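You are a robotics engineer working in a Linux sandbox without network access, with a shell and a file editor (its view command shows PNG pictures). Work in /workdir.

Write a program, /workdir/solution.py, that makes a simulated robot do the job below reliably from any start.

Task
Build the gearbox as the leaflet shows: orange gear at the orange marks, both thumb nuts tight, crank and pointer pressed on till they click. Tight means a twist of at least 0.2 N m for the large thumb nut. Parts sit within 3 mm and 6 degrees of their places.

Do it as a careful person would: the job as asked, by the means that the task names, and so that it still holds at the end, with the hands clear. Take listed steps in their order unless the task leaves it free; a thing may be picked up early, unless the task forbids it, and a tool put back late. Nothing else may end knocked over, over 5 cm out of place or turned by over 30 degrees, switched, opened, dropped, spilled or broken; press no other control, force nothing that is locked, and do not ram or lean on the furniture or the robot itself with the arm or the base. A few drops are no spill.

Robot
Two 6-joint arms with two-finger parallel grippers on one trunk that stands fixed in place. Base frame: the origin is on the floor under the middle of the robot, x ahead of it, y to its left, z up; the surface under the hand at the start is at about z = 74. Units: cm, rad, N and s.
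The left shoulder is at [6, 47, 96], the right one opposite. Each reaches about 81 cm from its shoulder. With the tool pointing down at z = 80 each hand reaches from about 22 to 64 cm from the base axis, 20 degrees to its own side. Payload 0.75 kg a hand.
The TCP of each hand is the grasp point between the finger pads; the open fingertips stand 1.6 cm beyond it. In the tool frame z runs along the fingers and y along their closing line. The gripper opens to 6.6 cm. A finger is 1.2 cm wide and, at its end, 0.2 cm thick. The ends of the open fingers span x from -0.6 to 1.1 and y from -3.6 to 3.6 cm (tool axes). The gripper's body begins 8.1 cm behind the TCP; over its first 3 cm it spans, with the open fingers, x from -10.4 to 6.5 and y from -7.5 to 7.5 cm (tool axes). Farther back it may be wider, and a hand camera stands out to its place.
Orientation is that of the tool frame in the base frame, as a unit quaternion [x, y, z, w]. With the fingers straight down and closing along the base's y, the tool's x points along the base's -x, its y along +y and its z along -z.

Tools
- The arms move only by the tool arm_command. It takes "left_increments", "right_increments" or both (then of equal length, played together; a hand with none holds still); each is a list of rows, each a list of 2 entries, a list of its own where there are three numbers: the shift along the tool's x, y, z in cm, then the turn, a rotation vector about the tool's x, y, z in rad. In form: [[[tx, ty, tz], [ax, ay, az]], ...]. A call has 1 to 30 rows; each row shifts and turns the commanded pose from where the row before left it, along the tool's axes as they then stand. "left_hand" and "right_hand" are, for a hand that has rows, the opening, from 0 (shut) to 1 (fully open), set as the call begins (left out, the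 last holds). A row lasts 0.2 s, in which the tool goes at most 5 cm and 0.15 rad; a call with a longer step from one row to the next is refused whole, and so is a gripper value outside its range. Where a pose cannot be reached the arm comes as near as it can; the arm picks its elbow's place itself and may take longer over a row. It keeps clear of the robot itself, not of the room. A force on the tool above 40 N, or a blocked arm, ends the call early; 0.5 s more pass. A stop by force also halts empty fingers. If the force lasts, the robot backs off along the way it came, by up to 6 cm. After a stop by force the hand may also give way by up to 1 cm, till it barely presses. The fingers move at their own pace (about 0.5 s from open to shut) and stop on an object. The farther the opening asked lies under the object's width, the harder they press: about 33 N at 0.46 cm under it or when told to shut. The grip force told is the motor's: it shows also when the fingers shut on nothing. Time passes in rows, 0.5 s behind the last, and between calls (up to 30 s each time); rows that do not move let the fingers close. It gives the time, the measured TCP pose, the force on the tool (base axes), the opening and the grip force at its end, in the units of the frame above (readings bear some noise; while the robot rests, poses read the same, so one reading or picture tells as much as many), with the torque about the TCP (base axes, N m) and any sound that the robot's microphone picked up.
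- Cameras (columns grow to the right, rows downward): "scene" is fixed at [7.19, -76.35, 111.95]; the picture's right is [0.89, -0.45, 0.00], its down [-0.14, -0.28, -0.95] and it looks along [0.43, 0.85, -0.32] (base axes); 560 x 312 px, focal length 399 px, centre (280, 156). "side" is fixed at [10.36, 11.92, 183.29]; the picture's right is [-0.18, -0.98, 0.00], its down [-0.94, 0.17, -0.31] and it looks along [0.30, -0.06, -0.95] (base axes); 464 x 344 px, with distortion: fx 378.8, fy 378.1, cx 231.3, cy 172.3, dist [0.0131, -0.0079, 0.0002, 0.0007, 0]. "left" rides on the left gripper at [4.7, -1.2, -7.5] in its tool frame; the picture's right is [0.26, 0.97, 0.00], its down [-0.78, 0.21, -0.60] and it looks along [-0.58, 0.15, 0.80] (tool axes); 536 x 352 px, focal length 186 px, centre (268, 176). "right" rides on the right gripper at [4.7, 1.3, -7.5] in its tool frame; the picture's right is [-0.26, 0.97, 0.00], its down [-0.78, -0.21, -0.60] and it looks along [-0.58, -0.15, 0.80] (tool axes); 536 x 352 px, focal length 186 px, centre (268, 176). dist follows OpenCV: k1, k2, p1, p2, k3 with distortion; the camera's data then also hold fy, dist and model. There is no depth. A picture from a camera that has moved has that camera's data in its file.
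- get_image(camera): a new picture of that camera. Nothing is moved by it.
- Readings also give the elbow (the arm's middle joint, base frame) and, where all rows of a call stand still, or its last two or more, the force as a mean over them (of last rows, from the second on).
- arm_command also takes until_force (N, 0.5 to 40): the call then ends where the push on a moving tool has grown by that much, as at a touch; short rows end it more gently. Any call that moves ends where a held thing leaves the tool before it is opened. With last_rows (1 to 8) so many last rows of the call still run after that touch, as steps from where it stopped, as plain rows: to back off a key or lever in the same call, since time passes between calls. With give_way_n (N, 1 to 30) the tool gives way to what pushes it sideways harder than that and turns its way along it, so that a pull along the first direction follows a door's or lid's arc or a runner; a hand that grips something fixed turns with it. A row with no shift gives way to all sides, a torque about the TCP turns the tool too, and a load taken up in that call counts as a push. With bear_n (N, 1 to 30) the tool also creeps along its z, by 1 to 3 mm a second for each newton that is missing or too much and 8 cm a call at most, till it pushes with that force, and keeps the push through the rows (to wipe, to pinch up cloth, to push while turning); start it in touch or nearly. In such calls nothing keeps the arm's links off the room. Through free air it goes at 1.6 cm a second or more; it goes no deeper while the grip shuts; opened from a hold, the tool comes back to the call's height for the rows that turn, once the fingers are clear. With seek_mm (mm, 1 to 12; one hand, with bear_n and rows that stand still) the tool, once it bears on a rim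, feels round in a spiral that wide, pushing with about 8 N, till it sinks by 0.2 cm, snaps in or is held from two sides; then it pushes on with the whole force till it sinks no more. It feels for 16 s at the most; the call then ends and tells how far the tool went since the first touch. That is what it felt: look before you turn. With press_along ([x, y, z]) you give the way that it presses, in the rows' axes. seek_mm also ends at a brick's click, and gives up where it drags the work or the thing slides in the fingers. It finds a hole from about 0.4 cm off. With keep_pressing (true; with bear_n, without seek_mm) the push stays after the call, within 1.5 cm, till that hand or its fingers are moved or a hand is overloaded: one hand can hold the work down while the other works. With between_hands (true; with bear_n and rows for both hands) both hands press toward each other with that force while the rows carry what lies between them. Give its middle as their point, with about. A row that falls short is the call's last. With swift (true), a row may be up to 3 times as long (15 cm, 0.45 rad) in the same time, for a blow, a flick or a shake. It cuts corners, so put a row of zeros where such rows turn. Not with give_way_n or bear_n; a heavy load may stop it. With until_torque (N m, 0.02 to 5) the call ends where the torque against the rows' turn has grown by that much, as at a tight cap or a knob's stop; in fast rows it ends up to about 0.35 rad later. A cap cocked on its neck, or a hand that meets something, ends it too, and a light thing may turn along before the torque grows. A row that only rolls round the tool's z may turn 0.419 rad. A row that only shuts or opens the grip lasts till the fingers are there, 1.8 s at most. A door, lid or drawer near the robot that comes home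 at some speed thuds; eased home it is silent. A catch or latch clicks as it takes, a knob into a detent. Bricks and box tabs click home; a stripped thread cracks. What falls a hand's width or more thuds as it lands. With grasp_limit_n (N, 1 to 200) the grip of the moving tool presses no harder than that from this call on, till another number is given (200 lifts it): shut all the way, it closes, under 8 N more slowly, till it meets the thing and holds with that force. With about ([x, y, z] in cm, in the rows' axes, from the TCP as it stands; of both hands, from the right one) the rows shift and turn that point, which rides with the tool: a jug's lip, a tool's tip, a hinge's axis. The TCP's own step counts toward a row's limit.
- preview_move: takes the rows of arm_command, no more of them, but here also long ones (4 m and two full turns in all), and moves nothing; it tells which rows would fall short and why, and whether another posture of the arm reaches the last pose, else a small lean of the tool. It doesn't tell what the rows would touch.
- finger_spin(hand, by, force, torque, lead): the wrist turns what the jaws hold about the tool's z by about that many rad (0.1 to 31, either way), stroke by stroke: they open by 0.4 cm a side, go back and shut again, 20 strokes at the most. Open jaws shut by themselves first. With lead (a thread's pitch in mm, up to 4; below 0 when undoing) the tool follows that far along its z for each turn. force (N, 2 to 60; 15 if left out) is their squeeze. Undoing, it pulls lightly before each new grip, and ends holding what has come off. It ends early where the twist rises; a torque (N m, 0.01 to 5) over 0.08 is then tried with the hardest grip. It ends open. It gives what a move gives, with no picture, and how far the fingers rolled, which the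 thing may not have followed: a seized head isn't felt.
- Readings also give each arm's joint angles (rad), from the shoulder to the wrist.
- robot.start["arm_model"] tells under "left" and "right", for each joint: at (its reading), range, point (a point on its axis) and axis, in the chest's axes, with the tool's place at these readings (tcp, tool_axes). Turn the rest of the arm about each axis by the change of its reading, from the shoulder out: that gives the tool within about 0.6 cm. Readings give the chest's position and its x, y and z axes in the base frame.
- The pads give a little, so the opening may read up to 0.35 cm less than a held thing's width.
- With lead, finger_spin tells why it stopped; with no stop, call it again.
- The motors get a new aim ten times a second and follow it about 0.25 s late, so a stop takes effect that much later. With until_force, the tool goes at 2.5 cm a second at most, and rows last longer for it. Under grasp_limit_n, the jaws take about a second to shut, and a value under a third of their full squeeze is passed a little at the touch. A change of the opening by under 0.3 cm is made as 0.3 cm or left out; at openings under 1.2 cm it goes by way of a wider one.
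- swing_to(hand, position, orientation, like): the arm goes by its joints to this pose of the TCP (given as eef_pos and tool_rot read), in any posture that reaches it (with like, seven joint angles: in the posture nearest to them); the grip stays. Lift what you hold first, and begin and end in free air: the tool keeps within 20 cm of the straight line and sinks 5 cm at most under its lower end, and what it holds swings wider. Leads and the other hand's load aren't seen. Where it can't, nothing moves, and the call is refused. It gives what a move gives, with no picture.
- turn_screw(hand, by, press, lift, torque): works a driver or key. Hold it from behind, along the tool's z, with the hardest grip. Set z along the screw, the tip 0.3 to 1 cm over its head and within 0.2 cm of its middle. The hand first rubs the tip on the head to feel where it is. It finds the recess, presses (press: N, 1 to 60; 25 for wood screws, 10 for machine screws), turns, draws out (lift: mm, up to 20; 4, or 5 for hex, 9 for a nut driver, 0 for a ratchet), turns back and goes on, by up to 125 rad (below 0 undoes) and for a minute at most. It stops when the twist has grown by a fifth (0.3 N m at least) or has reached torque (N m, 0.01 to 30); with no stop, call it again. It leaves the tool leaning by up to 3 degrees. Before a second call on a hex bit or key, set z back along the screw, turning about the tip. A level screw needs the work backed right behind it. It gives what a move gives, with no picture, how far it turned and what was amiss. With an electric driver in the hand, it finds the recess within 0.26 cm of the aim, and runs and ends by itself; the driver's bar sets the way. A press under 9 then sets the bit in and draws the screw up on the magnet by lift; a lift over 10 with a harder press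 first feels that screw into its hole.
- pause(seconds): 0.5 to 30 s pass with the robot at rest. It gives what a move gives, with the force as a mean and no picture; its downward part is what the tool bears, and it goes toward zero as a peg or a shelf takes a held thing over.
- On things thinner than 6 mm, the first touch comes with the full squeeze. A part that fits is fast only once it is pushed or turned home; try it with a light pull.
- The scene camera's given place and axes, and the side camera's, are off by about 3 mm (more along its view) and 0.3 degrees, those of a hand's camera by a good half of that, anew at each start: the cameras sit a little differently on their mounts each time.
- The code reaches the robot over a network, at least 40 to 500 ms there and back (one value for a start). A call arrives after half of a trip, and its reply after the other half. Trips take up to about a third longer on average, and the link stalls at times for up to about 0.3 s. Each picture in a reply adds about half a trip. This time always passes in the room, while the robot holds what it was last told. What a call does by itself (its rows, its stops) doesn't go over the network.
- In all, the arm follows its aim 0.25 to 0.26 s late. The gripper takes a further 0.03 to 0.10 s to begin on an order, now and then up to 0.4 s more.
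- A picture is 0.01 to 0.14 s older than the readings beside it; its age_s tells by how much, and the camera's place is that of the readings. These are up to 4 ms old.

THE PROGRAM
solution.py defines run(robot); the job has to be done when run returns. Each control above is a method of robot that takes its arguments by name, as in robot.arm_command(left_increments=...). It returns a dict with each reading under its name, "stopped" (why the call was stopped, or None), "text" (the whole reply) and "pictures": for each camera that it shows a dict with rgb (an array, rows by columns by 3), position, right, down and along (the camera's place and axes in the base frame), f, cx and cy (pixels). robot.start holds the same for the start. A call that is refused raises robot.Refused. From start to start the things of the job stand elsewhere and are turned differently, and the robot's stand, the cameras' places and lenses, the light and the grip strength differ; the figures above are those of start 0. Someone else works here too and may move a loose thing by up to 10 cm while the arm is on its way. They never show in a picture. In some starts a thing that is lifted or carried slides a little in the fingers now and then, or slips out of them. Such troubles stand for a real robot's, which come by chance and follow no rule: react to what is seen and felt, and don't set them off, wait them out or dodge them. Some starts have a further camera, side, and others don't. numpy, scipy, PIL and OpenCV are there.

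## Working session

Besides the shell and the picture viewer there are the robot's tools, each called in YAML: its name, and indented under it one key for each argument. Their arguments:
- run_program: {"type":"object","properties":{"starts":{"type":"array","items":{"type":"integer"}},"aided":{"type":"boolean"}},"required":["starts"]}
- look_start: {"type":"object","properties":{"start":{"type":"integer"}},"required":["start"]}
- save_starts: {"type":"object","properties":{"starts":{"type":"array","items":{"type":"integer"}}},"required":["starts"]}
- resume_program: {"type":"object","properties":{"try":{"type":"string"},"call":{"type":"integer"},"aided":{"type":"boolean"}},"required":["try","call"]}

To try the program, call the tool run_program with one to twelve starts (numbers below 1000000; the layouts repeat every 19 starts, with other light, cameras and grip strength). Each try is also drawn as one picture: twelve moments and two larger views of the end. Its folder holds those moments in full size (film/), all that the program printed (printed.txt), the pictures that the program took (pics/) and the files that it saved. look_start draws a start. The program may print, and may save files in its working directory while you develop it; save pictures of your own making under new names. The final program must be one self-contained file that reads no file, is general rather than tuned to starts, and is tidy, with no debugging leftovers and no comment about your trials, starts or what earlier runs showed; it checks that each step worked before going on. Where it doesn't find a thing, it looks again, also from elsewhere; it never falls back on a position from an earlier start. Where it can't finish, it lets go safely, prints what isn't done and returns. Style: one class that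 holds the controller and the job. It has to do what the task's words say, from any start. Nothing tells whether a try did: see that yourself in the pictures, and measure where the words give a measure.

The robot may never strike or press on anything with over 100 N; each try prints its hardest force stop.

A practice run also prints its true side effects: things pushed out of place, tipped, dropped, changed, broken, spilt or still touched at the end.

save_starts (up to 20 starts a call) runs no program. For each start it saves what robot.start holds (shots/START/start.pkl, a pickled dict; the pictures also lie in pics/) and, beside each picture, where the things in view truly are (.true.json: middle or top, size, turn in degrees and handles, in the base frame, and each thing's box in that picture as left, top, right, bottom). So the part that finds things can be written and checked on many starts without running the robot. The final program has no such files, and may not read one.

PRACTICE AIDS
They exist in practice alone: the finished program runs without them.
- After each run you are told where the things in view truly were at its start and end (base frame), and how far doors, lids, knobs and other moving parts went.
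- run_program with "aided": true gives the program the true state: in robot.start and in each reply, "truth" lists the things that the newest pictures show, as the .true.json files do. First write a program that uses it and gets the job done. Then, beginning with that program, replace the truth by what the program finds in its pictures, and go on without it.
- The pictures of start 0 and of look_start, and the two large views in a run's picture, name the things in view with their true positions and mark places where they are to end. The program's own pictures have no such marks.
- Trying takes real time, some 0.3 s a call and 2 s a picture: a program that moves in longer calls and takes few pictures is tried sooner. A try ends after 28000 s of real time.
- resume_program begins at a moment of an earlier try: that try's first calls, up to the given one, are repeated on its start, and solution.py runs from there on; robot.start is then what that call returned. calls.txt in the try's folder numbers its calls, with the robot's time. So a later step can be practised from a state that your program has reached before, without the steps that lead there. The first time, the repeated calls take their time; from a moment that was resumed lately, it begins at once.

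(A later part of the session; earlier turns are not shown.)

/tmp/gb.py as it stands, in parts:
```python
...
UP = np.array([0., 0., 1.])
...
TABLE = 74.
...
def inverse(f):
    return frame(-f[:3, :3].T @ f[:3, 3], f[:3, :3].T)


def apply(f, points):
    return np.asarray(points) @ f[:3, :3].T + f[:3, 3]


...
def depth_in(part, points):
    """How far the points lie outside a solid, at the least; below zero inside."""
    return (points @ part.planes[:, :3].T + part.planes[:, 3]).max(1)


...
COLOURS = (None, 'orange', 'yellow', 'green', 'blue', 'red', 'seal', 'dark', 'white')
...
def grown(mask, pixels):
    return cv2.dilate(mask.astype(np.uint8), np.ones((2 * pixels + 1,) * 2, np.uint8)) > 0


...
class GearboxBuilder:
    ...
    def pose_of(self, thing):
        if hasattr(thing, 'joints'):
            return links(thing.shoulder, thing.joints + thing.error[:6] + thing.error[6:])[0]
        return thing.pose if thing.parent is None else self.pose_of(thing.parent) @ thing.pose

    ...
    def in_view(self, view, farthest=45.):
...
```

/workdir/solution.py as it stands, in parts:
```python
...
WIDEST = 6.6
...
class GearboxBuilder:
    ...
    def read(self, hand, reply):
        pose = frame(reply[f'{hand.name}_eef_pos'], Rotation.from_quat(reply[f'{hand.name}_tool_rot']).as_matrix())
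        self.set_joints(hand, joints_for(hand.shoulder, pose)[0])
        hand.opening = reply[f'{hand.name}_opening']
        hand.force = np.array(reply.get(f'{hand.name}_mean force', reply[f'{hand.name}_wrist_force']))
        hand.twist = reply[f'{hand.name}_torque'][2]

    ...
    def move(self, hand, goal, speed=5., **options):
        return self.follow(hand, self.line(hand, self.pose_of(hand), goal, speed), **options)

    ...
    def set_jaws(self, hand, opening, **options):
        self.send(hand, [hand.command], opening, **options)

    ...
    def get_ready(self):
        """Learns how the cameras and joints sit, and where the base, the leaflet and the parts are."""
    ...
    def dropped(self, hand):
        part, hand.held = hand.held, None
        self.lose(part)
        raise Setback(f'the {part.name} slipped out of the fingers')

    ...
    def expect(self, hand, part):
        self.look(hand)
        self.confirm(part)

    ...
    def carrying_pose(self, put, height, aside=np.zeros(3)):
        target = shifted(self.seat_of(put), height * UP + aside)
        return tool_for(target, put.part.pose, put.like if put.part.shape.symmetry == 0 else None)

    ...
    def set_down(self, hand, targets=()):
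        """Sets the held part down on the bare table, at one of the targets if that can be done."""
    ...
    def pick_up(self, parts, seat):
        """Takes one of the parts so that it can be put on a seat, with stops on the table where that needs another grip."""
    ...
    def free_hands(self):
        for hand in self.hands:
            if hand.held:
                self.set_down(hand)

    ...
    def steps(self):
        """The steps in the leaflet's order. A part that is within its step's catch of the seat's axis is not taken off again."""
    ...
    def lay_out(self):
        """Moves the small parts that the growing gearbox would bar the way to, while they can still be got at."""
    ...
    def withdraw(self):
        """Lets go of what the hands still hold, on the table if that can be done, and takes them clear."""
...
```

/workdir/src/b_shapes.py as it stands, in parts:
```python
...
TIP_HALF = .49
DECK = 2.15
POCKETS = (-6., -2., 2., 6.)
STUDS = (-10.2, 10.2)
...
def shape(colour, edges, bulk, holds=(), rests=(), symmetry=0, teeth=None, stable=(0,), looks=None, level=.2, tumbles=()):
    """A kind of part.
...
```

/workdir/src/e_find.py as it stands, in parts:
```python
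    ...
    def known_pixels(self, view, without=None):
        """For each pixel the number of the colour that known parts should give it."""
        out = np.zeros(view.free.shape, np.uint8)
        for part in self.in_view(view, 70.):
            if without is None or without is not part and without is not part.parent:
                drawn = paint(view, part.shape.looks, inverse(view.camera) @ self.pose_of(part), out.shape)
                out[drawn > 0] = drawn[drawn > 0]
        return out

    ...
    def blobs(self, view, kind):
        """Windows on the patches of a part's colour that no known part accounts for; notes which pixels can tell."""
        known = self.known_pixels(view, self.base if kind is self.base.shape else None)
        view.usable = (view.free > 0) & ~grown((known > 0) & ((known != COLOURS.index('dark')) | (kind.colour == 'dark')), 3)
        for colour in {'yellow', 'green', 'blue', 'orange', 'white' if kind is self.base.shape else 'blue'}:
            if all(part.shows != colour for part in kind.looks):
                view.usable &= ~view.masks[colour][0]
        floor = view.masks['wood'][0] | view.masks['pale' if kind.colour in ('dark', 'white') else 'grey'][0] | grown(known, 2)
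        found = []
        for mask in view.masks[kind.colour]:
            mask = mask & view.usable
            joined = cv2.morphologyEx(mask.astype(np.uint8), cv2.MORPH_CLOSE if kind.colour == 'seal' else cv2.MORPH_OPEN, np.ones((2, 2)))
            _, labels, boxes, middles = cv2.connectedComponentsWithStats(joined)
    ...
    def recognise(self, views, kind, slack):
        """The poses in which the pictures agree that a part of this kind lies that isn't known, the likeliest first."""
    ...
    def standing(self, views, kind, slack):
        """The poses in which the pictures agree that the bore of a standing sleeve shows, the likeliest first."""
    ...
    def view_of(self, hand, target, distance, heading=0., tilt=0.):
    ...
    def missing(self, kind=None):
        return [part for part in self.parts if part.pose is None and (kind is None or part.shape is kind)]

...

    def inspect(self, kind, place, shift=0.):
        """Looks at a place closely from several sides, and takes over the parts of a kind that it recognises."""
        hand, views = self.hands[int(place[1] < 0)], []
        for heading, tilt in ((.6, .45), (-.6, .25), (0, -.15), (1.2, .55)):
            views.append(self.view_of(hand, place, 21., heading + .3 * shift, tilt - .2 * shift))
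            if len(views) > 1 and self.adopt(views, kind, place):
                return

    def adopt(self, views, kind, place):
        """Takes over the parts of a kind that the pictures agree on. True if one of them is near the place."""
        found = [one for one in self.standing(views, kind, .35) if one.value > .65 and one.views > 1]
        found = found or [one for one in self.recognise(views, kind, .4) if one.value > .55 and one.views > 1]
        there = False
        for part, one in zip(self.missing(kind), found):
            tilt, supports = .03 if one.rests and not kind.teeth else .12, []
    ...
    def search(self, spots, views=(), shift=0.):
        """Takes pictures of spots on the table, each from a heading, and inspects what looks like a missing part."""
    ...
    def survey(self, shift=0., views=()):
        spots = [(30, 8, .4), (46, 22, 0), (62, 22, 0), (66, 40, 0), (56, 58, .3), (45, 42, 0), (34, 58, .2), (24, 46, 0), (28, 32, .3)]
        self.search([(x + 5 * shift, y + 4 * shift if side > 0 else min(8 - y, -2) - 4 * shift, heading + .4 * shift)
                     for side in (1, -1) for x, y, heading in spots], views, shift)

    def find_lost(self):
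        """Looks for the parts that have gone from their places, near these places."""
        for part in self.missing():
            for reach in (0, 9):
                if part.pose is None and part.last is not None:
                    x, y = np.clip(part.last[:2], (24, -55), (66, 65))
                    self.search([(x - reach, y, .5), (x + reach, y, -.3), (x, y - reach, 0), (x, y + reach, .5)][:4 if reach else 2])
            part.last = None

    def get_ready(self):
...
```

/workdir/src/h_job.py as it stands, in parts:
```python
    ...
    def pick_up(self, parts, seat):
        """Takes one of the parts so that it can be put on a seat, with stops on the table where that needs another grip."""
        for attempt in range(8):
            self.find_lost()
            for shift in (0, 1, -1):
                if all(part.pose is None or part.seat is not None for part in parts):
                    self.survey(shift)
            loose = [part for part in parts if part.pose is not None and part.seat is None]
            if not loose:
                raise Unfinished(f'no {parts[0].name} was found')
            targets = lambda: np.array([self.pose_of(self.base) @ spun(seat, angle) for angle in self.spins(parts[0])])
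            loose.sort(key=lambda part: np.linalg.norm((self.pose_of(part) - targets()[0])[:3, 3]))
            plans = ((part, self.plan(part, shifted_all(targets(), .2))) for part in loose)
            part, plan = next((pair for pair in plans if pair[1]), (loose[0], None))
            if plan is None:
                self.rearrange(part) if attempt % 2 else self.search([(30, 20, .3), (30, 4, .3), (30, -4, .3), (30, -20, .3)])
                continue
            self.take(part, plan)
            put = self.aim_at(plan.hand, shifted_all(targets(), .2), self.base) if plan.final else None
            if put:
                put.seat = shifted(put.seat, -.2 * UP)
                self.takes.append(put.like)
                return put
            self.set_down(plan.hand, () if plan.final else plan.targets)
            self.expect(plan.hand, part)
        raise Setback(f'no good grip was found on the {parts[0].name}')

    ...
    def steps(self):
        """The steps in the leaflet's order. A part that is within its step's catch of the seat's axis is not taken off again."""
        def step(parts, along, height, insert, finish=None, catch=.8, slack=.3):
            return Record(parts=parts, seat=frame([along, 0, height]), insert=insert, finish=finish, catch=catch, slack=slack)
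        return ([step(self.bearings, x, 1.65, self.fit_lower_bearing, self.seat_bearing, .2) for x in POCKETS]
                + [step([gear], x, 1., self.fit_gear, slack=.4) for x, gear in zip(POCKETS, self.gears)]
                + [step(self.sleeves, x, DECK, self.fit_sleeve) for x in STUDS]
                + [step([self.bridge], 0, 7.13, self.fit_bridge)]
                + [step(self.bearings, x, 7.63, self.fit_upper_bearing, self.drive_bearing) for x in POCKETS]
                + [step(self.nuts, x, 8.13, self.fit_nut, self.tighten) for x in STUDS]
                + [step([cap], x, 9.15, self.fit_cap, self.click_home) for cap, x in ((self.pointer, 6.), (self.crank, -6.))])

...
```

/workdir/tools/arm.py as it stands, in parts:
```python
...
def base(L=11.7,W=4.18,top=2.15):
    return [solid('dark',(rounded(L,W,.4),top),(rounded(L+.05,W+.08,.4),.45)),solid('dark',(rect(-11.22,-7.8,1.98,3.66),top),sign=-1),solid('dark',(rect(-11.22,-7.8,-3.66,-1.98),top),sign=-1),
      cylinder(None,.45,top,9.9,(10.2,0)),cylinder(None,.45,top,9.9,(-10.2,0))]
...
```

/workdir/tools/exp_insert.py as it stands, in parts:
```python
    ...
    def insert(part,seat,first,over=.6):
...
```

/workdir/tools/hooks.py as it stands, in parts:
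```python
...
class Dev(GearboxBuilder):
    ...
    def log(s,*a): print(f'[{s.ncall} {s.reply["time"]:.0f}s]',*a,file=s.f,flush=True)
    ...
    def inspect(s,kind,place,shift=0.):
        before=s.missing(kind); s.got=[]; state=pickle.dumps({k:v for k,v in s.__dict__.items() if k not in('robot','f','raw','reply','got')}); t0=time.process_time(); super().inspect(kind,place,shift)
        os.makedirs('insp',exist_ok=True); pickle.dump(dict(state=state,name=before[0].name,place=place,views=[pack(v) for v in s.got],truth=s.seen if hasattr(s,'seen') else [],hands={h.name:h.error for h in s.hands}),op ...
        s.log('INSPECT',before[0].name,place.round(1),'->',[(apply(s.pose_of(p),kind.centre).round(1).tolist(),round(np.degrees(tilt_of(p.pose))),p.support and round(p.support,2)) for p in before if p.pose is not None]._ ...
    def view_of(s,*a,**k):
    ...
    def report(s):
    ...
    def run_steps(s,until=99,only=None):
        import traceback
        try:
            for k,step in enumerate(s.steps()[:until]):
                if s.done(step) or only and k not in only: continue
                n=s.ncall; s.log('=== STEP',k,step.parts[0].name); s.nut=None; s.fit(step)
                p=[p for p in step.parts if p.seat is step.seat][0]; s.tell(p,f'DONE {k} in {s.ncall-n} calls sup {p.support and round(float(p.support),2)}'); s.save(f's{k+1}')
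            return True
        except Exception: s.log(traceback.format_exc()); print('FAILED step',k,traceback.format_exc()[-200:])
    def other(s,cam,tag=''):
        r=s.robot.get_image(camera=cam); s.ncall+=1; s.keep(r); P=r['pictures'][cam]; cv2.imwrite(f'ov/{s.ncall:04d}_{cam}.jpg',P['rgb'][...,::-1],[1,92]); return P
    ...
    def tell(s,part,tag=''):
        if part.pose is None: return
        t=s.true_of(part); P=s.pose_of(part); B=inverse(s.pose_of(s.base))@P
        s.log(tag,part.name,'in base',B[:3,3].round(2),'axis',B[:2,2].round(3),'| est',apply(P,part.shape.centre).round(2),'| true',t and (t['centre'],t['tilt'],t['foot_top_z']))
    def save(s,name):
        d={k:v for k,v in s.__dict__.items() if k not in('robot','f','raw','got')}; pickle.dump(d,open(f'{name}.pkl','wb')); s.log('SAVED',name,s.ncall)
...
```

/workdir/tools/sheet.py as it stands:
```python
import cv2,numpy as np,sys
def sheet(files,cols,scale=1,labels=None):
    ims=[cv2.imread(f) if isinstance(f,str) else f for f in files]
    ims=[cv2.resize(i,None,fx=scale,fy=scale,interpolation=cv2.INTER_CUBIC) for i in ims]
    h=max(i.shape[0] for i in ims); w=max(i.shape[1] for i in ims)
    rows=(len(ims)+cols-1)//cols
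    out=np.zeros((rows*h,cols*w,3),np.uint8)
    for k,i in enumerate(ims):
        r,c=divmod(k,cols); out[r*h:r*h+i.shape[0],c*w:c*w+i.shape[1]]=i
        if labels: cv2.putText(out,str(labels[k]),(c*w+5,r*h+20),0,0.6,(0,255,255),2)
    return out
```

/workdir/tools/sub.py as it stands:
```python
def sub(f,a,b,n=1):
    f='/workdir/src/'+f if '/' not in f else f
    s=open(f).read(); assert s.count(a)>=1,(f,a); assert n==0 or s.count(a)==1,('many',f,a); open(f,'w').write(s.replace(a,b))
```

```bash
cd /workdir; cat src/a_geo.py | sed -n 1,410p
```

```text
"""Builds the gearbox of the leaflet with two soft arms, guided by their hand cameras.

Lengths are in cm, angles in rad, forces in N; poses are 4 x 4 matrices.
The base's frame has its x along the row of pockets, away from the orange marks.
"""
import math
from itertools import product
from types import SimpleNamespace as Record

import cv2
import numpy as np
from scipy.linalg import block_diag
from scipy.spatial import ConvexHull
from scipy.spatial.transform import Rotation

cv2.setNumThreads(1)
UP = np.array([0., 0., 1.])
DOWN = np.diag([-1., 1., -1.])
TABLE = 74.


# ---------------------------------------------------------------- frames

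def turn(vector):
    """Rotation matrix of a rotation vector."""
    return cv2.Rodrigues(np.asarray(vector, float).reshape(3))[0]


def turn_vector(rot):
    return Rotation.from_matrix(rot).as_rotvec()


def about_y(angle):
    c, s = math.cos(angle), math.sin(angle)
    return np.array([[c, 0, s], [0, 1, 0], [-s, 0, c]])


def about_z(angle):
    c, s = math.cos(angle), math.sin(angle)
    return np.array([[c, -s, 0], [s, c, 0], [0, 0, 1]])


def unit(vector):
    return vector / np.linalg.norm(vector, axis=-1, keepdims=True)


def aligning(start, end):
    """The shortest rotation that takes one unit vector to another."""
    axis = np.cross(start, end)
    size = np.linalg.norm(axis)
    return turn(axis / size * math.atan2(size, start @ end) if size > 1e-9 else [0, math.pi * (start @ end < 0), 0])


def frame(place=(0, 0, 0), rot=None):
    out = np.eye(4)
    out[:3, 3] = place
    if rot is not None:
        out[:3, :3] = rot
    return out


def inverse(f):
    return frame(-f[:3, :3].T @ f[:3, 3], f[:3, :3].T)


def apply(f, points):
    return np.asarray(points) @ f[:3, :3].T + f[:3, 3]


def shifted(f, by):
    return frame(f[:3, 3] + by, f[:3, :3])


def shifted_all(frames, height):
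    return np.array([shifted(f, height * UP) for f in frames])


def spun(f, angle):
    return frame(f[:3, 3], f[:3, :3] @ about_z(angle))


def turned(f, vector, about):
    """A frame turned by a rotation vector about a point."""
    rot = turn(vector)
    return frame(about + rot @ (f[:3, 3] - about), rot @ f[:3, :3])


def lever(place, rot):
    """Maps a shift and a turn about a place, in the axes rot, to a twist about the origin."""
    return np.block([[rot, np.cross(np.eye(3), place) @ rot], [np.zeros((3, 3)), rot]])


def tilt_of(f):
    return math.acos(min(1., max(-1., f[2, 2])))


def ramp(value, low, high):
    return np.clip((value - low) / (high - low), 0, 1)


def select(record, keep):
    return Record(**{name: value[keep] for name, value in vars(record).items()})


# ---------------------------------------------------------------- arm

UPPER_ARM, ELBOW_BEND, FOREARM, WRIST = math.hypot(30, 6), math.atan2(6, 30), 30., 20.
STRETCH = 59.4
STIFFNESS = np.array([4300., 26500., 22700., 1040., 3700., 1040.])
FRICTION, LOAD_FRICTION = np.array([5.6, 4.4, 2.7, 1.4, 1., 4.7]) / 1000, .43
FINGERTIP = np.array([.36, 0., 1.61])


def links(shoulder, q):
    """The tool's frame, and a point on the axis and the axis of each joint."""
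    upper = about_z(q[0]) @ about_y(q[1])
    elbow = shoulder + upper @ [6., 0., 30.]
    fore = upper @ about_y(q[2])
    wrist = elbow + fore[:, 2] * FOREARM
    hand = fore @ about_z(q[3]) @ about_y(q[4])
    return (frame(wrist + hand[:, 2] * WRIST, hand @ about_z(q[5])),
            np.array([shoulder, shoulder, elbow, wrist, wrist, wrist]),
            np.array([UP, upper[:, 1], upper[:, 1], fore[:, 2], hand[:, 1], hand[:, 2]]))


def joints_for(shoulder, pose, stretch=UPPER_ARM + FOREARM - 1e-6):
    """Joint angles for one or many tool poses, with the wrist drawn in where it is too far, and the wrist's distance."""
    x, y, z = np.moveaxis(pose[..., :3, 3] - WRIST * pose[..., :3, 2] - shoulder, -1, 0)
    distance = np.sqrt(x ** 2 + y ** 2 + z ** 2)
    drawn = np.minimum(distance, stretch)
    bend = np.arccos(np.clip((drawn ** 2 - UPPER_ARM ** 2 - FOREARM ** 2) / (2 * UPPER_ARM * FOREARM), -1, 1))
    lean = np.arccos(np.clip(z / drawn, -1, 1)) - np.arctan2(FOREARM * np.sin(bend), UPPER_ARM + FOREARM * np.cos(bend))
    heading = np.arctan2(y, x)
    c, s, cos, sin = (f(angle)[..., None] for angle in (heading, lean + bend) for f in (np.cos, np.sin))
    outward, across = c * pose[..., 0, :3] + s * pose[..., 1, :3], c * pose[..., 1, :3] - s * pose[..., 0, :3]
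    under, along = cos * outward - sin * pose[..., 2, :3], sin * outward + cos * pose[..., 2, :3]
    return np.stack([heading, lean - ELBOW_BEND, bend + ELBOW_BEND, np.arctan2(across[..., 2], under[..., 2]),
                     np.arccos(np.clip(along[..., 2], -1, 1)), np.arctan2(along[..., 1], -along[..., 0])], -1), distance


def sag(shoulder, q, push):
    """How far the arm's weight and a push of the fingertips bend each joint away from its command."""
    tool, points, axes = links(shoulder, q)
    torque = np.zeros((6, 3))
    for point, force, carriers in ((points[2], -7.4 * UP, 2), (points[3], -8 * UP, 3), (apply(tool, FINGERTIP), -.5 * UP - push, 6)):
        torque[:carriers] += np.cross(point - points[:carriers], force)
    return (torque * axes).sum(1) / STIFFNESS


def leaning(heading, tilt):
    """The tool's orientation with level closing line, the fingers leaning toward a heading."""
    return about_z(heading) @ about_y(-tilt) @ DOWN


# ---------------------------------------------------------------- solids

def ring(radius, centre=(0, 0), count=24):
    angle = np.arange(count) * 2 * np.pi / count
    radius = radius * (1 + np.pi ** 2 / (3 * count ** 2))
    return np.add(centre, radius * np.c_[np.cos(angle), np.sin(angle)])


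def rectangle(left, right, near, far):
    return np.array([[left, near], [right, near], [right, far], [left, far]], float)


def rounded(half_length, half_width, radius):
    """A rectangle with round corners and further points along its long sides."""
    corner = ring(radius, count=16)
    corners = corner + np.sign(corner + 1e-9) * [half_length - radius, half_width - radius]
    sides = [[x, y] for x in np.linspace(-.8, .8, 9) * half_length for y in (-half_width, half_width)]
    return np.vstack([corners, sides])


def solid(colour, *layers, sign=1, sigma=1., shows=None):
    """Convex hull of outlines, each given as (points, height); a single one is a flat patch.

    Its edge is looked for in the map of its colour (sign -1: it has less of it than what lies around),
    and trusted to sigma, one number or one for each layer. It may show another colour than that.
    """
    points = np.vstack([np.c_[outline, np.full(len(outline), z)] for outline, z in layers])
    sigmas = np.repeat(np.broadcast_to(sigma, len(layers)), [len(outline) for outline, _ in layers])
    flat = len(layers) == 1
    planes = None if flat else np.unique(ConvexHull(points).equations.round(4), axis=0)
    return Record(points=points, planes=planes, colour=colour, sign=sign, sigmas=sigmas, flat=flat,
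                  shows=shows or (colour if sign > 0 else None))


def cylinder(colour, radius, low, high, centre=(0, 0), chamfer=0., count=24, **more):
    layers = [(ring(radius, centre, count), low + chamfer), (ring(radius, centre, count), high - chamfer)]
    layers += [(ring(radius - chamfer, centre, count), z) for z in (low, high) if chamfer]
    return solid(colour, *layers, **more)


def prism(colour, outline, low, high, **more):
    return solid(colour, (outline, low), (outline, high), **more)


def depth_in(part, points):
    """How far the points lie outside a solid, at the least; below zero inside."""
    return (points @ part.planes[:, :3].T + part.planes[:, 3]).max(1)


def cloud(solids, spacing):
    """Points spread over the surfaces of solids."""
    found = []
    for part in solids:
        for a, b, c in part.points[ConvexHull(part.points).simplices]:
            count = int(max(np.linalg.norm(b - a), np.linalg.norm(c - a), np.linalg.norm(c - b)) / spacing * 1.5) + 1
            u, v = np.array([(i, j) for i in range(count + 1) for j in range(count + 1 - i)]).T / count
            found.append(a + np.outer(u, b - a) + np.outer(v, c - a))
    found = np.vstack(found)
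    found = found[np.argsort(-np.linalg.norm(found - found.mean(0), axis=1))]
    return found[np.unique(np.round(found / spacing), axis=0, return_index=True)[1]]


def hidden(solids, eye, points, margin):
    """Which of the points lie behind one of the solids, seen from the eye (all in the solids' frame)."""
    out = np.zeros(len(points), bool)
    rays = points - eye
    for part in solids:
        slope = rays @ part.planes[:, :3].T + 1e-12
        cross = (margin - part.planes[:, 3] - part.planes[:, :3] @ eye) / slope
        enter = np.where(slope < 0, cross, 0).max(1)
        out |= (enter < np.minimum(np.where(slope > 0, cross, 1).min(1), .975)) & (enter > 0)
    return out


# ---------------------------------------------------------------- pictures

WOOD = np.array([210., 181., 131.])
REDNESS = np.array([1, -.5, -.5])
COLOURS = (None, 'orange', 'yellow', 'green', 'blue', 'red', 'seal', 'dark', 'white')


def wood_gain(rgb):
    """Gains per channel that bring the table top in a picture to its standard colour."""
    pixels = rgb[::3, ::3].reshape(-1, 3).astype(float) + 4
    x, y = np.log(pixels[:, 0] / pixels[:, 1]), np.log(pixels[:, 1] / pixels[:, 2])
    wood = (x > .03) & (x < .35) & (y > .18) & (y < .6) & (pixels[:, 0] > 110) & (pixels[:, 0] < 256)
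    return (WOOD + 4) / np.median(pixels[wood], axis=0) if wood.sum() > 400 else None


def colour_maps(rgb):
    """For each colour a picture that is higher on things of that colour than around them."""
    r, g, b = cv2.split(cv2.log(cv2.GaussianBlur(rgb, (0, 0), .8) + 6))
    x, y = r - g, g - b
    lit = ramp(np.maximum(r, np.maximum(g, b)), 3.3, 3.7)
    return {
        'orange': lit * ramp(x, .17, .47) * ramp(y - .35 * x, .08, .25),
        'yellow': lit * ramp(y, .5, .85) * ramp(x, .42, .3) * ramp(x, -.35, -.2),
        'green': lit * ramp(x, -.08, -.45) * ramp(y, -.15, .05),
        'blue': lit * ramp(y, -.15, -.6) * ramp(x, .25, .1),
        'red': lit * ramp(x, .35, .75) * ramp(y - .35 * x, .15, -.05) * ramp(y, -.3, -.18),
        'seal': lit * ramp(x - np.abs(y), .03, .3),
        'dark': -1.2 * r,
        'slate': -1.2 * r + .6 * ramp(r - b, .4, .15),
        'white': 2.5 * b,
    }


def colour_masks(view):
    """For each colour, and for wood and for pale grey, the pixels that have it, by one or more thresholds."""
    r, g, b = cv2.split(cv2.GaussianBlur(view.rgb, (0, 0), .8) + 6)
    x, y = np.log(r / g), np.log(g / b)
    grey, dull = ((np.hypot(x, y) < most) | (np.maximum(r, np.maximum(g, b)) < 45) for most in (.22, .45))
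    masks = {colour: [view.maps[colour] > level for level in (.5, .22)] for colour in COLOURS[1:7]}
    masks['grey'], masks['dull'] = [grey], [dull]
    masks['dark'] = [grey & (g < 105), grey & (g < 130), dull & (g < 80), dull & (g < 110)]
    masks['white'] = [grey & (b > level) for level in (222, 200, 240)]
    clipped = r > .96 * r.max()
    masks['wood'] = [(.045 - .12 * clipped < x) & (x < .245) & (np.abs(y - .33) < .15 + .03 * clipped) & (r > 80)]
    masks['pale'] = [(np.hypot(x, y - .03) < .15) & (g > 115)]
    return masks


def project(view, points):
    """Pixels of points that are given in the camera's frame."""
    return view.f * points[:, :2] / np.maximum(points[:, 2:], .05) + view.centre


def pick(picture, pixels, outside=None):
    pixels = pixels.astype(np.float32)
    border = cv2.BORDER_REPLICATE if outside is None else cv2.BORDER_CONSTANT
    return cv2.remap(picture, pixels[..., 0], pixels[..., 1], cv2.INTER_LINEAR, borderMode=border, borderValue=outside or 0)


def hull(view, points):
    """The corners of a convex thing's outline: their numbers and their pixels."""
    ahead = np.flatnonzero(points[:, 2] > .8)
    if len(ahead) < 3:
        return ahead[:0], np.zeros((0, 2))
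    pixels = project(view, points[ahead])
    order = cv2.convexHull(pixels.astype(np.float32), returnPoints=False)[:, 0]
    return ahead[order], pixels[order]


def fill(mask, pixels, value=255):
    if len(pixels) > 2:
        cv2.fillConvexPoly(mask, np.round(np.clip(pixels, -2e4, 2e4) * 8).astype(np.int32), value, shift=3)


def paint(view, solids, to_camera, size, corner=0., zoom=1.):
    """Draws solids into a window of the picture; each pixel holds the number of its colour."""
    out = np.zeros(size, np.uint8)
    placed = [(part, apply(to_camera, part.points)) for part in solids]
    for part, seen in sorted(placed, key=lambda item: 0 if item[0].flat else -np.linalg.norm(item[1].mean(0))):
        if not (part.flat and to_camera[:3, 2] @ seen[0] > 0):
            fill(out, (hull(view, seen)[1] - corner + .5) * zoom - .5, COLOURS.index(part.shows))
    return out


def middle_of(mask):
    moments = cv2.moments(mask.astype(np.float32))
    return np.array([moments['m10'], moments['m01']]) / (moments['m00'] + 1e-9)


def grown(mask, pixels):
    return cv2.dilate(mask.astype(np.uint8), np.ones((2 * pixels + 1,) * 2, np.uint8)) > 0


def filled(mask, convex):
    """A patch without its holes, or its convex hull."""
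    contours = cv2.findContours(mask.astype(np.uint8), cv2.RETR_EXTERNAL, cv2.CHAIN_APPROX_SIMPLE)[0]
    contours = [cv2.convexHull(np.vstack(contours))] if convex else contours
    return cv2.drawContours(np.zeros(mask.shape, np.uint8), contours, -1, 1, -1) > 0


def climb(score, pose, moves, sizes=(1, .5, .25)):
    """Tries the moves, each a function of a pose and a size, for as long as they raise the score."""
    best = score(pose)
    for size in sizes:
        for _ in range(5):
            before = best
            for move in moves:
                for sign in (1, -1):
                    trial = move(pose, sign * size)
                    value = score(trial)
                    if value > best:
                        best, pose = value, trial
                        break
            if best < before + .003:
                break
    return best, pose


def outline(view, solids, to_camera, step=3.):
    """Points on the outline of a thing, in its own frame, with their normals in the picture."""
    shapes, covers, rows = [], {}, []
    for part in solids:
        seen = apply(to_camera, part.points)
        order, pixels = hull(view, seen)
        if len(order) > 2 and not (part.flat and to_camera[:3, 2] @ seen[0] > 0):
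            shapes.append((part, order, pixels, seen[:, 2]))
            if not part.flat:
                fill(covers.setdefault(part.colour, np.zeros(view.free.shape, np.uint8)), pixels)
    for part, order, pixels, depth in shapes:
        after = np.roll(order, -1)
        side = np.roll(pixels, -1, 0) - pixels
        length = np.hypot(*side.T) + 1e-9
        ends = np.cumsum(length)
        at = np.arange(step / 2, min(ends[-1], 6000), step)
        k = np.searchsorted(ends, at)
        share = 1 - (ends[k] - at) / length[k]
        first, second = order[k], after[k]
        weight = share * depth[first] / (share * depth[first] + (1 - share) * depth[second])
        pixel = pixels[k] + share[:, None] * side[k]
        normal = side[k][:, ::-1] * [1, -1] / length[k][:, None]
        sigma = np.maximum(part.sigmas[first], part.sigmas[second])
        keep = (pixel > 3).all(1) & (pixel < np.array(view.free.shape[::-1]) - 4).all(1) & np.isfinite(sigma)
        if keep.any():
            keep &= pick(view.free, pixel[None])[0] > 200
            if not part.flat:
                keep &= pick(covers[part.colour], (pixel + 1.8 * normal)[None])[0] < 100
            points = part.points[first] + weight[:, None] * (part.points[second] - part.points[first])
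            rows.append((points[keep], part.sign * normal[keep], np.full(keep.sum(), part.colour), sigma[keep]))
    rows.append((np.zeros((0, 3)), np.zeros((0, 2)), np.zeros(0, str), np.zeros(0)))
    return Record(**dict(zip(('points', 'normals', 'colours', 'sigmas'), map(np.concatenate, zip(*rows)))))


def find_edges(view, pixels, normals, colours, reach):
    """How far along its normal each point's edge lies, and how clear it is."""
    offsets = np.arange(-reach - 4, reach + 5.)
    lines = pixels[:, None] + offsets[None, :, None] * normals[:, None]
    level = np.zeros(lines.shape[:2], np.float32)
    for colour in set(colours):
        mine = colours == colour
        level[mine] = pick(view.maps[colour], lines[mine])
    score = (level[:, 2:-6] + level[:, 3:-5] - level[:, 5:-3] - level[:, 6:-2]) / 2
    free = pick(view.free, lines) > 200
    score = (np.minimum(score, .6) + .05 * score) * (free[:, 4:-4] & free[:, 2:-6] & free[:, 6:-2])
    best = np.argmax(score * np.exp(-.5 * (offsets[4:-4] / reach) ** 2), 1)
    clear, coarse = score[np.arange(len(pixels)), best], offsets[4:-4][best]
    fine = np.arange(-3, 3.1, .5)
    lines = pixels[:, None] + (coarse[:, None] + fine)[..., None] * normals[:, None]
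    along = normals[:, None, ::-1] * [.7, -.7]
    rgb = pick(view.rgb, lines + along) + pick(view.rgb, lines - along)
    change = rgb[:, 1:4].sum(1) - rgb[:, -4:-1].sum(1)
    change[colours == 'seal'] = REDNESS
    slope = np.maximum(np.einsum('nkc,nc->nk', rgb[:, :-2] - rgb[:, 2:], change), 0)
    slope = np.maximum(slope - .5 * slope.max(1, keepdims=True), 0) + 1e-9
    return coarse + slope @ fine[1:-1] / slope.sum(1), clear


def outline_match(view, samples, to_camera, reach):
    """The share of an outline that has a clear edge near it in the picture."""
    if len(samples.points) < 14:
        return 0.
    found, clear = find_edges(view, project(view, apply(to_camera, samples.points)), samples.normals, samples.colours, reach)
    return np.mean((clear > .14) * np.exp(-(1.4 * found / reach) ** 2))
```

```bash
cd /workdir; ls runs/044_start203 | head; cat runs/044_start203/printed.txt; ls runs/044_start203/pics | wc -l; ls runs/044_start203/pics | tail -3; tail -5 runs/044_start203/calls.txt; cat tools/replay.py; cat tools/pv.py; cat tools/off.py
```

```text
calls.txt
film
film.png
pics
printed.txt
solution.py
Setback: the bridge slipped out of the fingers; trying again.
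Setback: the bearing is not where it was; trying again.
Setback: the bearing slipped out of the fingers; trying again.
Stopped: no bearing was found. Still to be fitted: bearing, thumb nut, thumb nut, pointer, crank.
768
995_left.png
997_left.json
997_left.png
1050 1793.2 s arm_command
1051 1793.5 s get_image
1052 1800.3 s arm_command
1053 1802.4 s arm_command
1054 1804.0 s arm_command
from off import *
import json,os
class Done(Exception): pass
class Replay(GearboxBuilder):
    """Replays get_ready from a run's pictures."""
    def __init__(s,run,last=9999):
        n=run.split('start')[1]; start=pickle.load(open(f'/workdir/shots/{n}/start.pkl','rb'))
        s.files=sorted((int(f.split('/')[-1].split('_')[0]),f) for f in glob.glob(f'/workdir/runs/{run}/pics/*.png'))
        s.files=[x for x in s.files if 0<x[0]<=last]
        super().__init__(Fake(start)); s.mount={h.name:h.camera.pose.copy() for h in s.hands}; s.ov=[]; s.n=0
    def follow(s,*a,**k): return True
    def send(s,*a,**k): return True
    def sync(s,h): h.synced=True
    def photograph(s,hand):
        if not s.files: raise Done
        s.n,f=s.files.pop(0); assert hand.name in f,(f,hand.name)
        J=json.load(open(f[:-3]+'json')); J['rgb']=cv2.imread(f)[...,::-1].copy(); s.robot.pic=J
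        axes=Rotation.from_matrix(np.array([J[k] for k in('right','down','along')]).T).as_matrix()
        s.set_joints(hand,joints_for(hand.shoulder,frame(J['position'],axes)@inverse(s.mount[hand.name]))[0])
        return super().photograph(hand)
    def state(s,hand,tag):
        D=inverse(s.mount[hand.name])@hand.camera.pose
        print(s.n,tag,hand.name,'mount',(hand.camera.pose-s.mount[hand.name])[:3,3].round(2),np.degrees(turn_vector(D[:3,:3])).round(2),'err',np.degrees(hand.error[:6]).round(1),
              'base',None if s.base.pose is None else (s.base.pose[:3,3].round(1),round(np.degrees(np.arctan2(*s.base.pose[1::-1,0])),1)),s.base.support and round(s.base.support,2))
    def fit_mount(s,hand): super().fit_mount(hand); s.state(hand,'mount')
    def sight(s,view,part,pose): print('  found',pose[:3,3].round(1),round(np.degrees(np.arctan2(*pose[1::-1,0])),1)); super().sight(view,part,pose); s.state(view.hand,'sight'); s.ov.append((s.n,overlay(s,view)))
    def look(s,hand): v=super().look(hand); s.state(hand,'look'); s.ov.append((s.n,overlay(s,v))); return v
if __name__=='__main__':
    b=Replay(sys.argv[1],int(sys.argv[2]))
    try: b.get_ready()
    except Done: pass
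    O=b.ov[:9]; cv2.imwrite('/workdir/view/a.png',sheet([o[1] for o in O],3,.42,[str(o[0]) for o in O]))
import sys,cv2,glob,numpy as np
from sheet import sheet
a=sys.argv[1:]; run=a.pop(0); crop=(168,60,368,250); cols=6; sc=1
while '=' in a[0]:
    o=a.pop(0)
    if o.startswith('c='): crop=tuple(map(int,o[2:].split(',')))
    elif o.startswith('s='): sc=float(o[2:])
    elif o.startswith('n='): cols=int(o[2:])
F={int(f.split('/')[-1].split('_')[0]):f for f in glob.glob(f'/workdir/runs/{run}/pics/*.png')}
N=[]
for x in a:
    if '-' in x: lo,hi=map(int,x.split('-')); N+=[n for n in sorted(F) if lo<=n<=hi]
    else: N.append(int(x))
ims=[cv2.imread(F[n])[crop[1]:crop[3],crop[0]:crop[2]] for n in N]
cv2.imwrite('/workdir/view/a.png',sheet(ims,cols,sc,[str(n) for n in N]))
import sys,time,pickle,glob; sys.path.insert(0,'/workdir/tools')
import build; gb=build.module(); from gb import *
from sheet import sheet
import dev
np.set_printoptions(precision=3,suppress=True,linewidth=200)
def tpose(t,shape):
    z=t['foot_top_z'][0]; return frame([*t['centre'][:2],z],about_z(np.radians(t['yaw'])))
def groups(b): return {'gearbox base':[b.base],'red-sealed bearing':b.bearings,'pillar sleeve':b.sleeves,'bearing bridge':[b.bridge],'large thumb nut':b.nuts,'hand crank':[b.crank],'pointer cap':[b.pointer],**{g.name+' shaft':[g] for g in b.gears}}
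def from_truth(b,T,sig=(.3,.3,.05,.005,.005,.03)):
    for name,L in groups(b).items():
        for th,t in zip(L,[t for t in T if t['name']==name]):
            if t['tilt']<5: b.assume(th,tpose(t,th.shape),sig if th is not b.base else (.05,.05,.01,.001,.001,.006))
def overlay(b,view,things=None,scale=2,crop=None):
    im=cv2.resize((255*np.clip(view.rgb[...,::-1]/255,0,1)**.8).astype(np.uint8),None,fx=scale,fy=scale,interpolation=cv2.INTER_CUBIC)
    seen=b.in_view(view); tc=inverse(b.pose_of(view.hand.camera))
    for t in things or seen:
        s=b.visible_outline(view,t,seen)
        if not len(s.points): continue
        px=project(view,apply(tc@b.pose_of(t),s.points)); col=(255,255,0) if t.support is None else (0,255,0) if t.support>.6 else (0,0,255)
        if 'green' in t.name and col[0]==col[2]==0: col=(255,0,255)
        for p in px: cv2.circle(im,tuple(np.round((p+.5)*scale*8-4).astype(int)),5,col,-1,cv2.LINE_AA,3)
    return im if crop is None else im[crop[1]*scale:crop[3]*scale,crop[0]*scale:crop[2]*scale]
class Fake:
    def __init__(s,start): s.start=start
    def get_image(s,camera): return {'pictures':{camera:s.pic}}
```

```bash
cd /workdir/tools; ls ../runs/044_start203/pics | sed 's/_.*//' | sort -n | uniq | tail -80 | tr '\n' ' '; sed -n 880,960p ../runs/044_start203/calls.txt | awk '{printf "%s %s %s | ", $1,$2,$4}'
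```

```text
928 931 934 937 940 944 948 950 952 954 956 960 963 965 968 971 975 978 981 983 985 987 989 991 993 995 997 1000 1002 1004 1007 1009 1011 1013 1015 1017 1020 1022 1024 1026 1028 1030 1032 1034 1036 1039 1041 1043 1045 1047 1049 1052 1054 1056 1058 1060 1062 1064 1068 1070 1072 1074 1076 1078 1080 1082 1084 1086 1089 1091 1094 1096 1098 1100 1102 1104 1108 1111 1113 1115 880 1457.8 get_image | 881 1459.5 arm_command | 882 1460.6 arm_command | 883 1462.3 arm_command | 884 1462.5 get_image | 885 1464.0 arm_command | 886 1471.0 arm_command | 887 1474.7 arm_command | 888 1474.9 get_image | 889 1479.0 arm_command | 890 1479.2 get_image | 891 1480.7 arm_command | 892 1480.9 get_image | 893 1482.2 arm_command | 894 1482.4 get_image | 895 1483.7 arm_command | 896 1483.9 get_image | 897 1485.4 arm_command | 898 1486.7 arm_command | 899 1489.2 arm_command | 900 1489.4 get_image | 901 1490.9 arm_command | 902 1491.1 get_image | 903 1492.4 arm_command | 904 1492.5 get_image | 905 1493.8 arm_command | 906 1496.3 arm_command | 907 1496.5 get_image | 908 1497.9 arm_command | 909 1500.4 arm_command | 910 1500.6 get_image | 911 1502.3 arm_command | 912 1503.4 arm_command | 913 1505.1 arm_command | 914 1505.3 get_image | 915 1506.9 arm_command | 916 1512.4 arm_command | 917 1512.6 get_image | 918 1517.2 arm_command | 919 1522.5 arm_command | 920 1522.7 get_image | 921 1526.4 arm_command | 922 1526.6 get_image | 923 1529.7 arm_command | 924 1529.9 get_image | 925 1532.9 arm_command | 926 1533.1 get_image | 927 1536.2 arm_command | 928 1536.3 get_image | 929 1539.8 arm_command | 930 1540.0 get_image | 931 1543.6 arm_command | 932 1543.8 get_image | 933 1547.3 arm_command | 934 1547.5 get_image | 935 1551.5 arm_command | 936 1551.7 get_image | 937 1555.3 arm_command | 938 1560.9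 arm_command | 939 1561.1 get_image | 940 1564.6 arm_command | 941 1564.8 get_image | 942 1567.4 arm_command | 943 1567.6 get_image | 944 1570.4 arm_command | 945 1570.6 get_image | 946 1573.6 arm_command | 947 1573.8 get_image | 948 1577.1 arm_command | 949 1577.3 get_image | 950 1580.8 arm_command | 951 1580.9 get_image | 952 1585.0 arm_command | 953 1585.2 get_image | 954 1588.4 arm_command | 955 1588.6 get_image | 956 1593.2 arm_command | 957 1598.1 arm_command | 958 1598.3 get_image | 959 1602.0 arm_command | 960 1602.2 get_image | 
```

```bash
cd /workdir/tools; python pv.py 044_start203 c=60,0,476,260 n=4 s=.9 931-956
```

```text
(no output)
```

View /workdir/view/a.png

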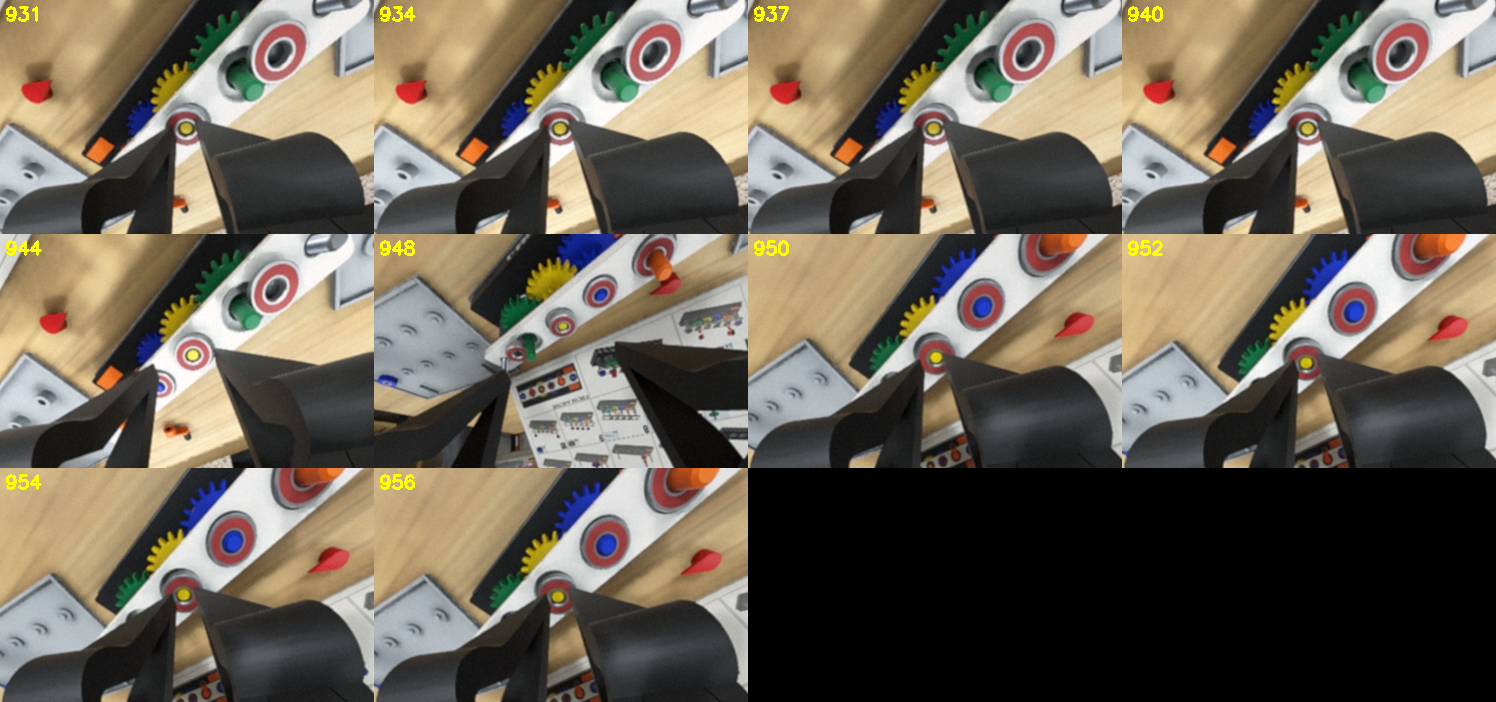

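```bash
cd /workdir/tools; cp -r ../src ../src_bak_2330; python - <<'E'
from sub import sub
sub('b_shapes.py', """DECK = 2.15
""", """DECK, BRIDGE_TOP = 2.15, 8.13
""")
sub('h_job.py', """[step([self.bridge], 0, 7.13, self.fit_bridge)]""", """[step([self.bridge], 0, BRIDGE_TOP - 1, self.fit_bridge)]""")
sub('h_job.py', """step(self.bearings, x, 1.65, self""", """step(self.bearings, x, DECK - .5, self""")
sub('h_job.py', """step(self.bearings, x, 7.63, self""", """step(self.bearings, x, BRIDGE_TOP - .5, self""")
sub('h_job.py', """step(self.nuts, x, 8.13, self""", """step(self.nuts, x, BRIDGE_TOP, self""")
sub('e_find.py', """        for part in self.in_view(view, 70.):
""", """        for part in sorted(self.in_view(view, 70.), key=lambda part: 0 if part.seat is None else part.seat[2, 3]):
""")
sub('e_find.py', """        view.usable = (view.free > 0) & ~grown((known > 0) & ((known != COLOURS.index('dark')) | (kind.colour == 'dark')), 3)
""", """        backdrops = [None] + ['dark'] * (kind.colour != 'dark') + ['white'] * bool(kind.level > TABLE + 2 * DECK)
        view.usable = (view.free > 0) & ~grown(~np.isin(known, [COLOURS.index(colour) for colour in backdrops]), 3)
""")
sub('e_find.py', """    def inspect(self, kind, place, shift=0.):
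        \"\"\"Looks at a place closely from several sides, and takes over the parts of a kind that it recognises.\"\"\"
        hand, views = self.hands[int(place[1] < 0)], []
        for heading, tilt in ((.6, .45), (-.6, .25), (0, -.15), (1.2, .55)):
            views.append(self.view_of(hand, place, 21., heading + .3 * shift, tilt - .2 * shift))
            if len(views) > 1 and self.adopt(views, kind, place):
                return

    def adopt(self, views, kind, place):
        \"\"\"Takes over the parts of a kind that the pictures agree on. True if one of them is near the place.\"\"\"
        found = [one for one in self.standing(views, kind, .35) if one.value > .65 and one.views > 1]
        found = found or [one for one in self.recognise(views, kind, .4) if one.value > .55 and one.views > 1]
        there = False
""", """    def inspect(self, kind, place, shift=0., raised=False):
        \"\"\"Looks at a place closely from several sides, and takes over the parts of a kind that it recognises.\"\"\"
        hand, views = self.hands[int(place[1] < 0)], []
        for heading, tilt in ((.6, .45), (-.6, .25), (0, -.15), (1.2, .55)):
            views.append(self.view_of(hand, place, 21., heading + .3 * shift, tilt - .2 * shift))
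            if len(views) > 1 and (self.adopt(views, kind, place, raised) or raised and not self.missing(kind)):
                return

    def adopt(self, views, kind, place, raised):
        \"\"\"Takes over the parts of a kind that the pictures agree on. True if one of them is near the place.

        They are sought on the table or, if raised, on the gearbox at the place's level.
        \"\"\"
        sought = Record(**{**vars(kind), 'level': place[2]}) if raised else kind
        found = [one for one in self.standing(views, sought, .35) if one.value > .65 and one.views > 1]
        found = found or [one for one in self.recognise(views, sought, .4) if one.value > .55 and one.views > 1]
        found, there = [one for one in found if not raised or self.over_base(one.centre, .5)], False
""")
sub('e_find.py', """    def find_lost(self):
        \"\"\"Looks for the parts that have gone from their places, near these places.\"\"\"
        for part in self.missing():
            for reach in (0, 9):
                if part.pose is None and part.last is not None:
                    x, y = np.clip(part.last[:2], (24, -55), (66, 65))
                    self.search([(x - reach, y, .5), (x + reach, y, -.3), (x, y - reach, 0), (x, y + reach, .5)][:4 if reach else 2])
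            part.last = None
""", """    def over_base(self, place, margin):
        return depth_in(self.base.shape.bulk[0], apply(inverse(self.pose_of(self.base)), [place]) * [1, 1, 0] + UP)[0] < margin

    def search_gearbox(self, kind, shift=0.):
        \"\"\"Looks for a coloured part that may have fallen on the bridge or on the deck.\"\"\"
        for height, along in product([BRIDGE_TOP] * (self.bridge.seat is not None) + [DECK], (-6, 6)):
            if self.missing(kind) and kind.colour not in ('dark', 'white'):
                self.inspect(kind, apply(self.pose_of(self.base), [along, 0, height]), shift, raised=True)

    def find_lost(self):
        \"\"\"Looks for the parts that have gone from their places, near these places.\"\"\"
        for part in self.missing():
            if part.last is not None and self.over_base(part.last, 2.):
                self.search_gearbox(part.shape)
            for reach in (0, 9):
                if part.pose is None and part.last is not None:
                    x, y = np.clip(part.last[:2], (24, -55), (66, 65))
                    self.search([(x - reach, y, .5), (x + reach, y, -.3), (x, y - reach, 0), (x, y + reach, .5)][:4 if reach else 2])
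            part.last = None
""")
sub('h_job.py', """            for shift in (0, 1, -1):
                if all(part.pose is None or part.seat is not None for part in parts):
                    self.survey(shift)
""", """            for shift in (0, 1, -1):
                if all(part.pose is None or part.seat is not None for part in parts):
                    self.survey(shift)
                    self.search_gearbox(parts[0].shape, shift)
""")
E
grep -n "adopt\|def inspect" /workdir/tools/*.py | head -20; grep -rn "getcwd" /workdir/tools/*.py | head
```

```text
/workdir/tools/hooks.py:47:    def inspect(s,kind,place,shift=0.):
/workdir/tools/t_insp.py:11:        if b.adopt(V[:n],kind,d['place']): break
/workdir/tools/dev_reach.py:4:    b=Dev(robot); rng=np.random.default_rng(int(os.getcwd().split('start')[-1])); out=[]
```

```bash
cd /workdir/tools; python - <<'E'
import re
s=open('hooks.py').read()
s=s.replace("def inspect(s,kind,place,shift=0.):","def inspect(s,kind,place,shift=0.,raised=False):").replace("super().inspect(kind,place,shift)","super().inspect(kind,place,shift,raised)").replace("name=before[0].name,place=place,","name=before[0].name,place=place,raised=raised,").replace("s.log('INSPECT',before[0].name,","s.log('INSPECT','RAISED'*raised,before[0].name,")
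s=s.replace("n=s.ncall; s.log('=== STEP'","n=s.ncall; s.step=k; s.log('=== STEP'")
open('hooks.py','w').write(s)
E
cat > dev_drop.py <<'E'
import sys; sys.path.insert(0,'/workdir/tools')
from hooks import *
N=int(os.getcwd().split('start')[-1]); rng=np.random.default_rng(N)
class T(Dev):
    built=False; drops={}; step=None
    def may_lean(s,seat):
        if not s.bare: return super().may_lean(seat)
    def obstacles(s,without=None):
        P=super().obstacles(without)
        if not s.built: return P
        S=s.steps(); return np.vstack([P]+[apply(s.pose_of(s.base)@S[k].seat,S[k].parts[0].shape.cloud) for k in (4,5,6,7)])
    def fit_bridge(s,put):
        g=s.gears; s.gears=[] if s.bare else g
        try: super().fit_bridge(put)
        finally: s.gears=g
    def drop(s,put,x,y,h):
        B=s.pose_of(s.base); aside=B[:3,:3]@[x-put.seat[0,3],y,0]
        Dev.carry(s,put,h-put.seat[2,3],aside); s.move(put.hand,s.carrying_pose(put,h-put.seat[2,3],aside),free=True)
        s.log('DROP',put.part.name,round(x,1),round(y,1),round(h,1)); s.set_jaws(put.hand,min(WIDEST,put.hand.opening+1.5)); s.dropped(put.hand)
    def carry(s,put,*a,**k):
        if put.parent is s.base and s.step in s.drops: s.drop(put,*s.drops.pop(s.step))
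        super().carry(put,*a,**k)
def run(robot):
    b=T(robot); b.bare=N%3>0; b.get_ready(); b.report(); b.save('s0'); u=rng.uniform
    if not b.bare:
        b.drops={1:(u(-9,9),u(-3,3),5.),3:(u(-4,9),u(2,3)*rng.choice([-1,1]),6.),5:(u(0,7),u(-2,2),4.)}
        b.run_steps(6)
    else:
        b.lay_out()
        if b.run_steps(only=[8,9,10]):
            b.built=True; S=b.steps()
            for k in rng.permutation([11,15,17,18])[:3].tolist()+[12]:
                try:
                    b.log('=== TEST',k); b.takes=[]; b.shunned=[]; b.free_hands(); put=b.pick_up(S[k].parts,S[k].seat)
                    try: b.drop(put,rng.choice([-8,-4,0,4,8])+u(-.7,.7),u(-.4,.4),8.13+u(.7,2))
                    except Setback: pass
                    b.find_lost(); part=put.part
                    near=[p for p in S[k].parts if p.pose is not None and b.over_base(b.pose_of(p)[:3,3],1.)]
                    b.log('FOUND' if not b.missing(part.shape) else 'NOTFOUND',part.name,len(near))
                    for p in near:
                        b.tell(p,'ONBASE'); b.other('scene')
                        put=b.pick_up([p],S[k].seat); b.log('RETAKEN',p.name); b.set_down(put.hand); b.expect(put.hand,p)
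                except (Setback,Unfinished) as e: b.log('TROUBLE',e)
    b.withdraw(); b.log('END',b.doubts,'cpu',round(time.process_time()))
E
cd /workdir; cp tools/dev_drop.py solution.py; python -c "
import sys; sys.path.insert(0,'tools')
import hooks; print('ok')"; cat tools/lg.sh tools/lx.sh
```

```text
ok
#!/bin/bash
# lg.sh RUN_START FROM TO : compact log lines
awk -v a=$2 -v b=$3 '{n=substr($1,2)+0; if(n>=a&&n<=b) print}' /workdir/runs/*$1/log.txt | sed -E 's/^\[([0-9]+) [0-9]+s\] +/\1 /; s/ +/ /g; s/\[ /[/g; s/ \]/]/g; s/push 0.0//; s/np.float64//g; s/move /m/; s/ part / P/; s/ err / e/; s/\. / /g; s/\.\]/]/g' | cut -c1-${4:-150}
#!/bin/bash
# lx.sh RUN FROM TO PATTERN [width]
/workdir/tools/lg.sh $1 $2 $3 400 | grep -E "$4" | sed -E 's/push ([0-9]+\.[0-9])[0-9]+/p\1/; s/push /p/; s/ n=[0-9]+//; s/ in base//; s/\| est \[[^]]*\] //; s/true \(//' | cut -c1-${5:-130}
```

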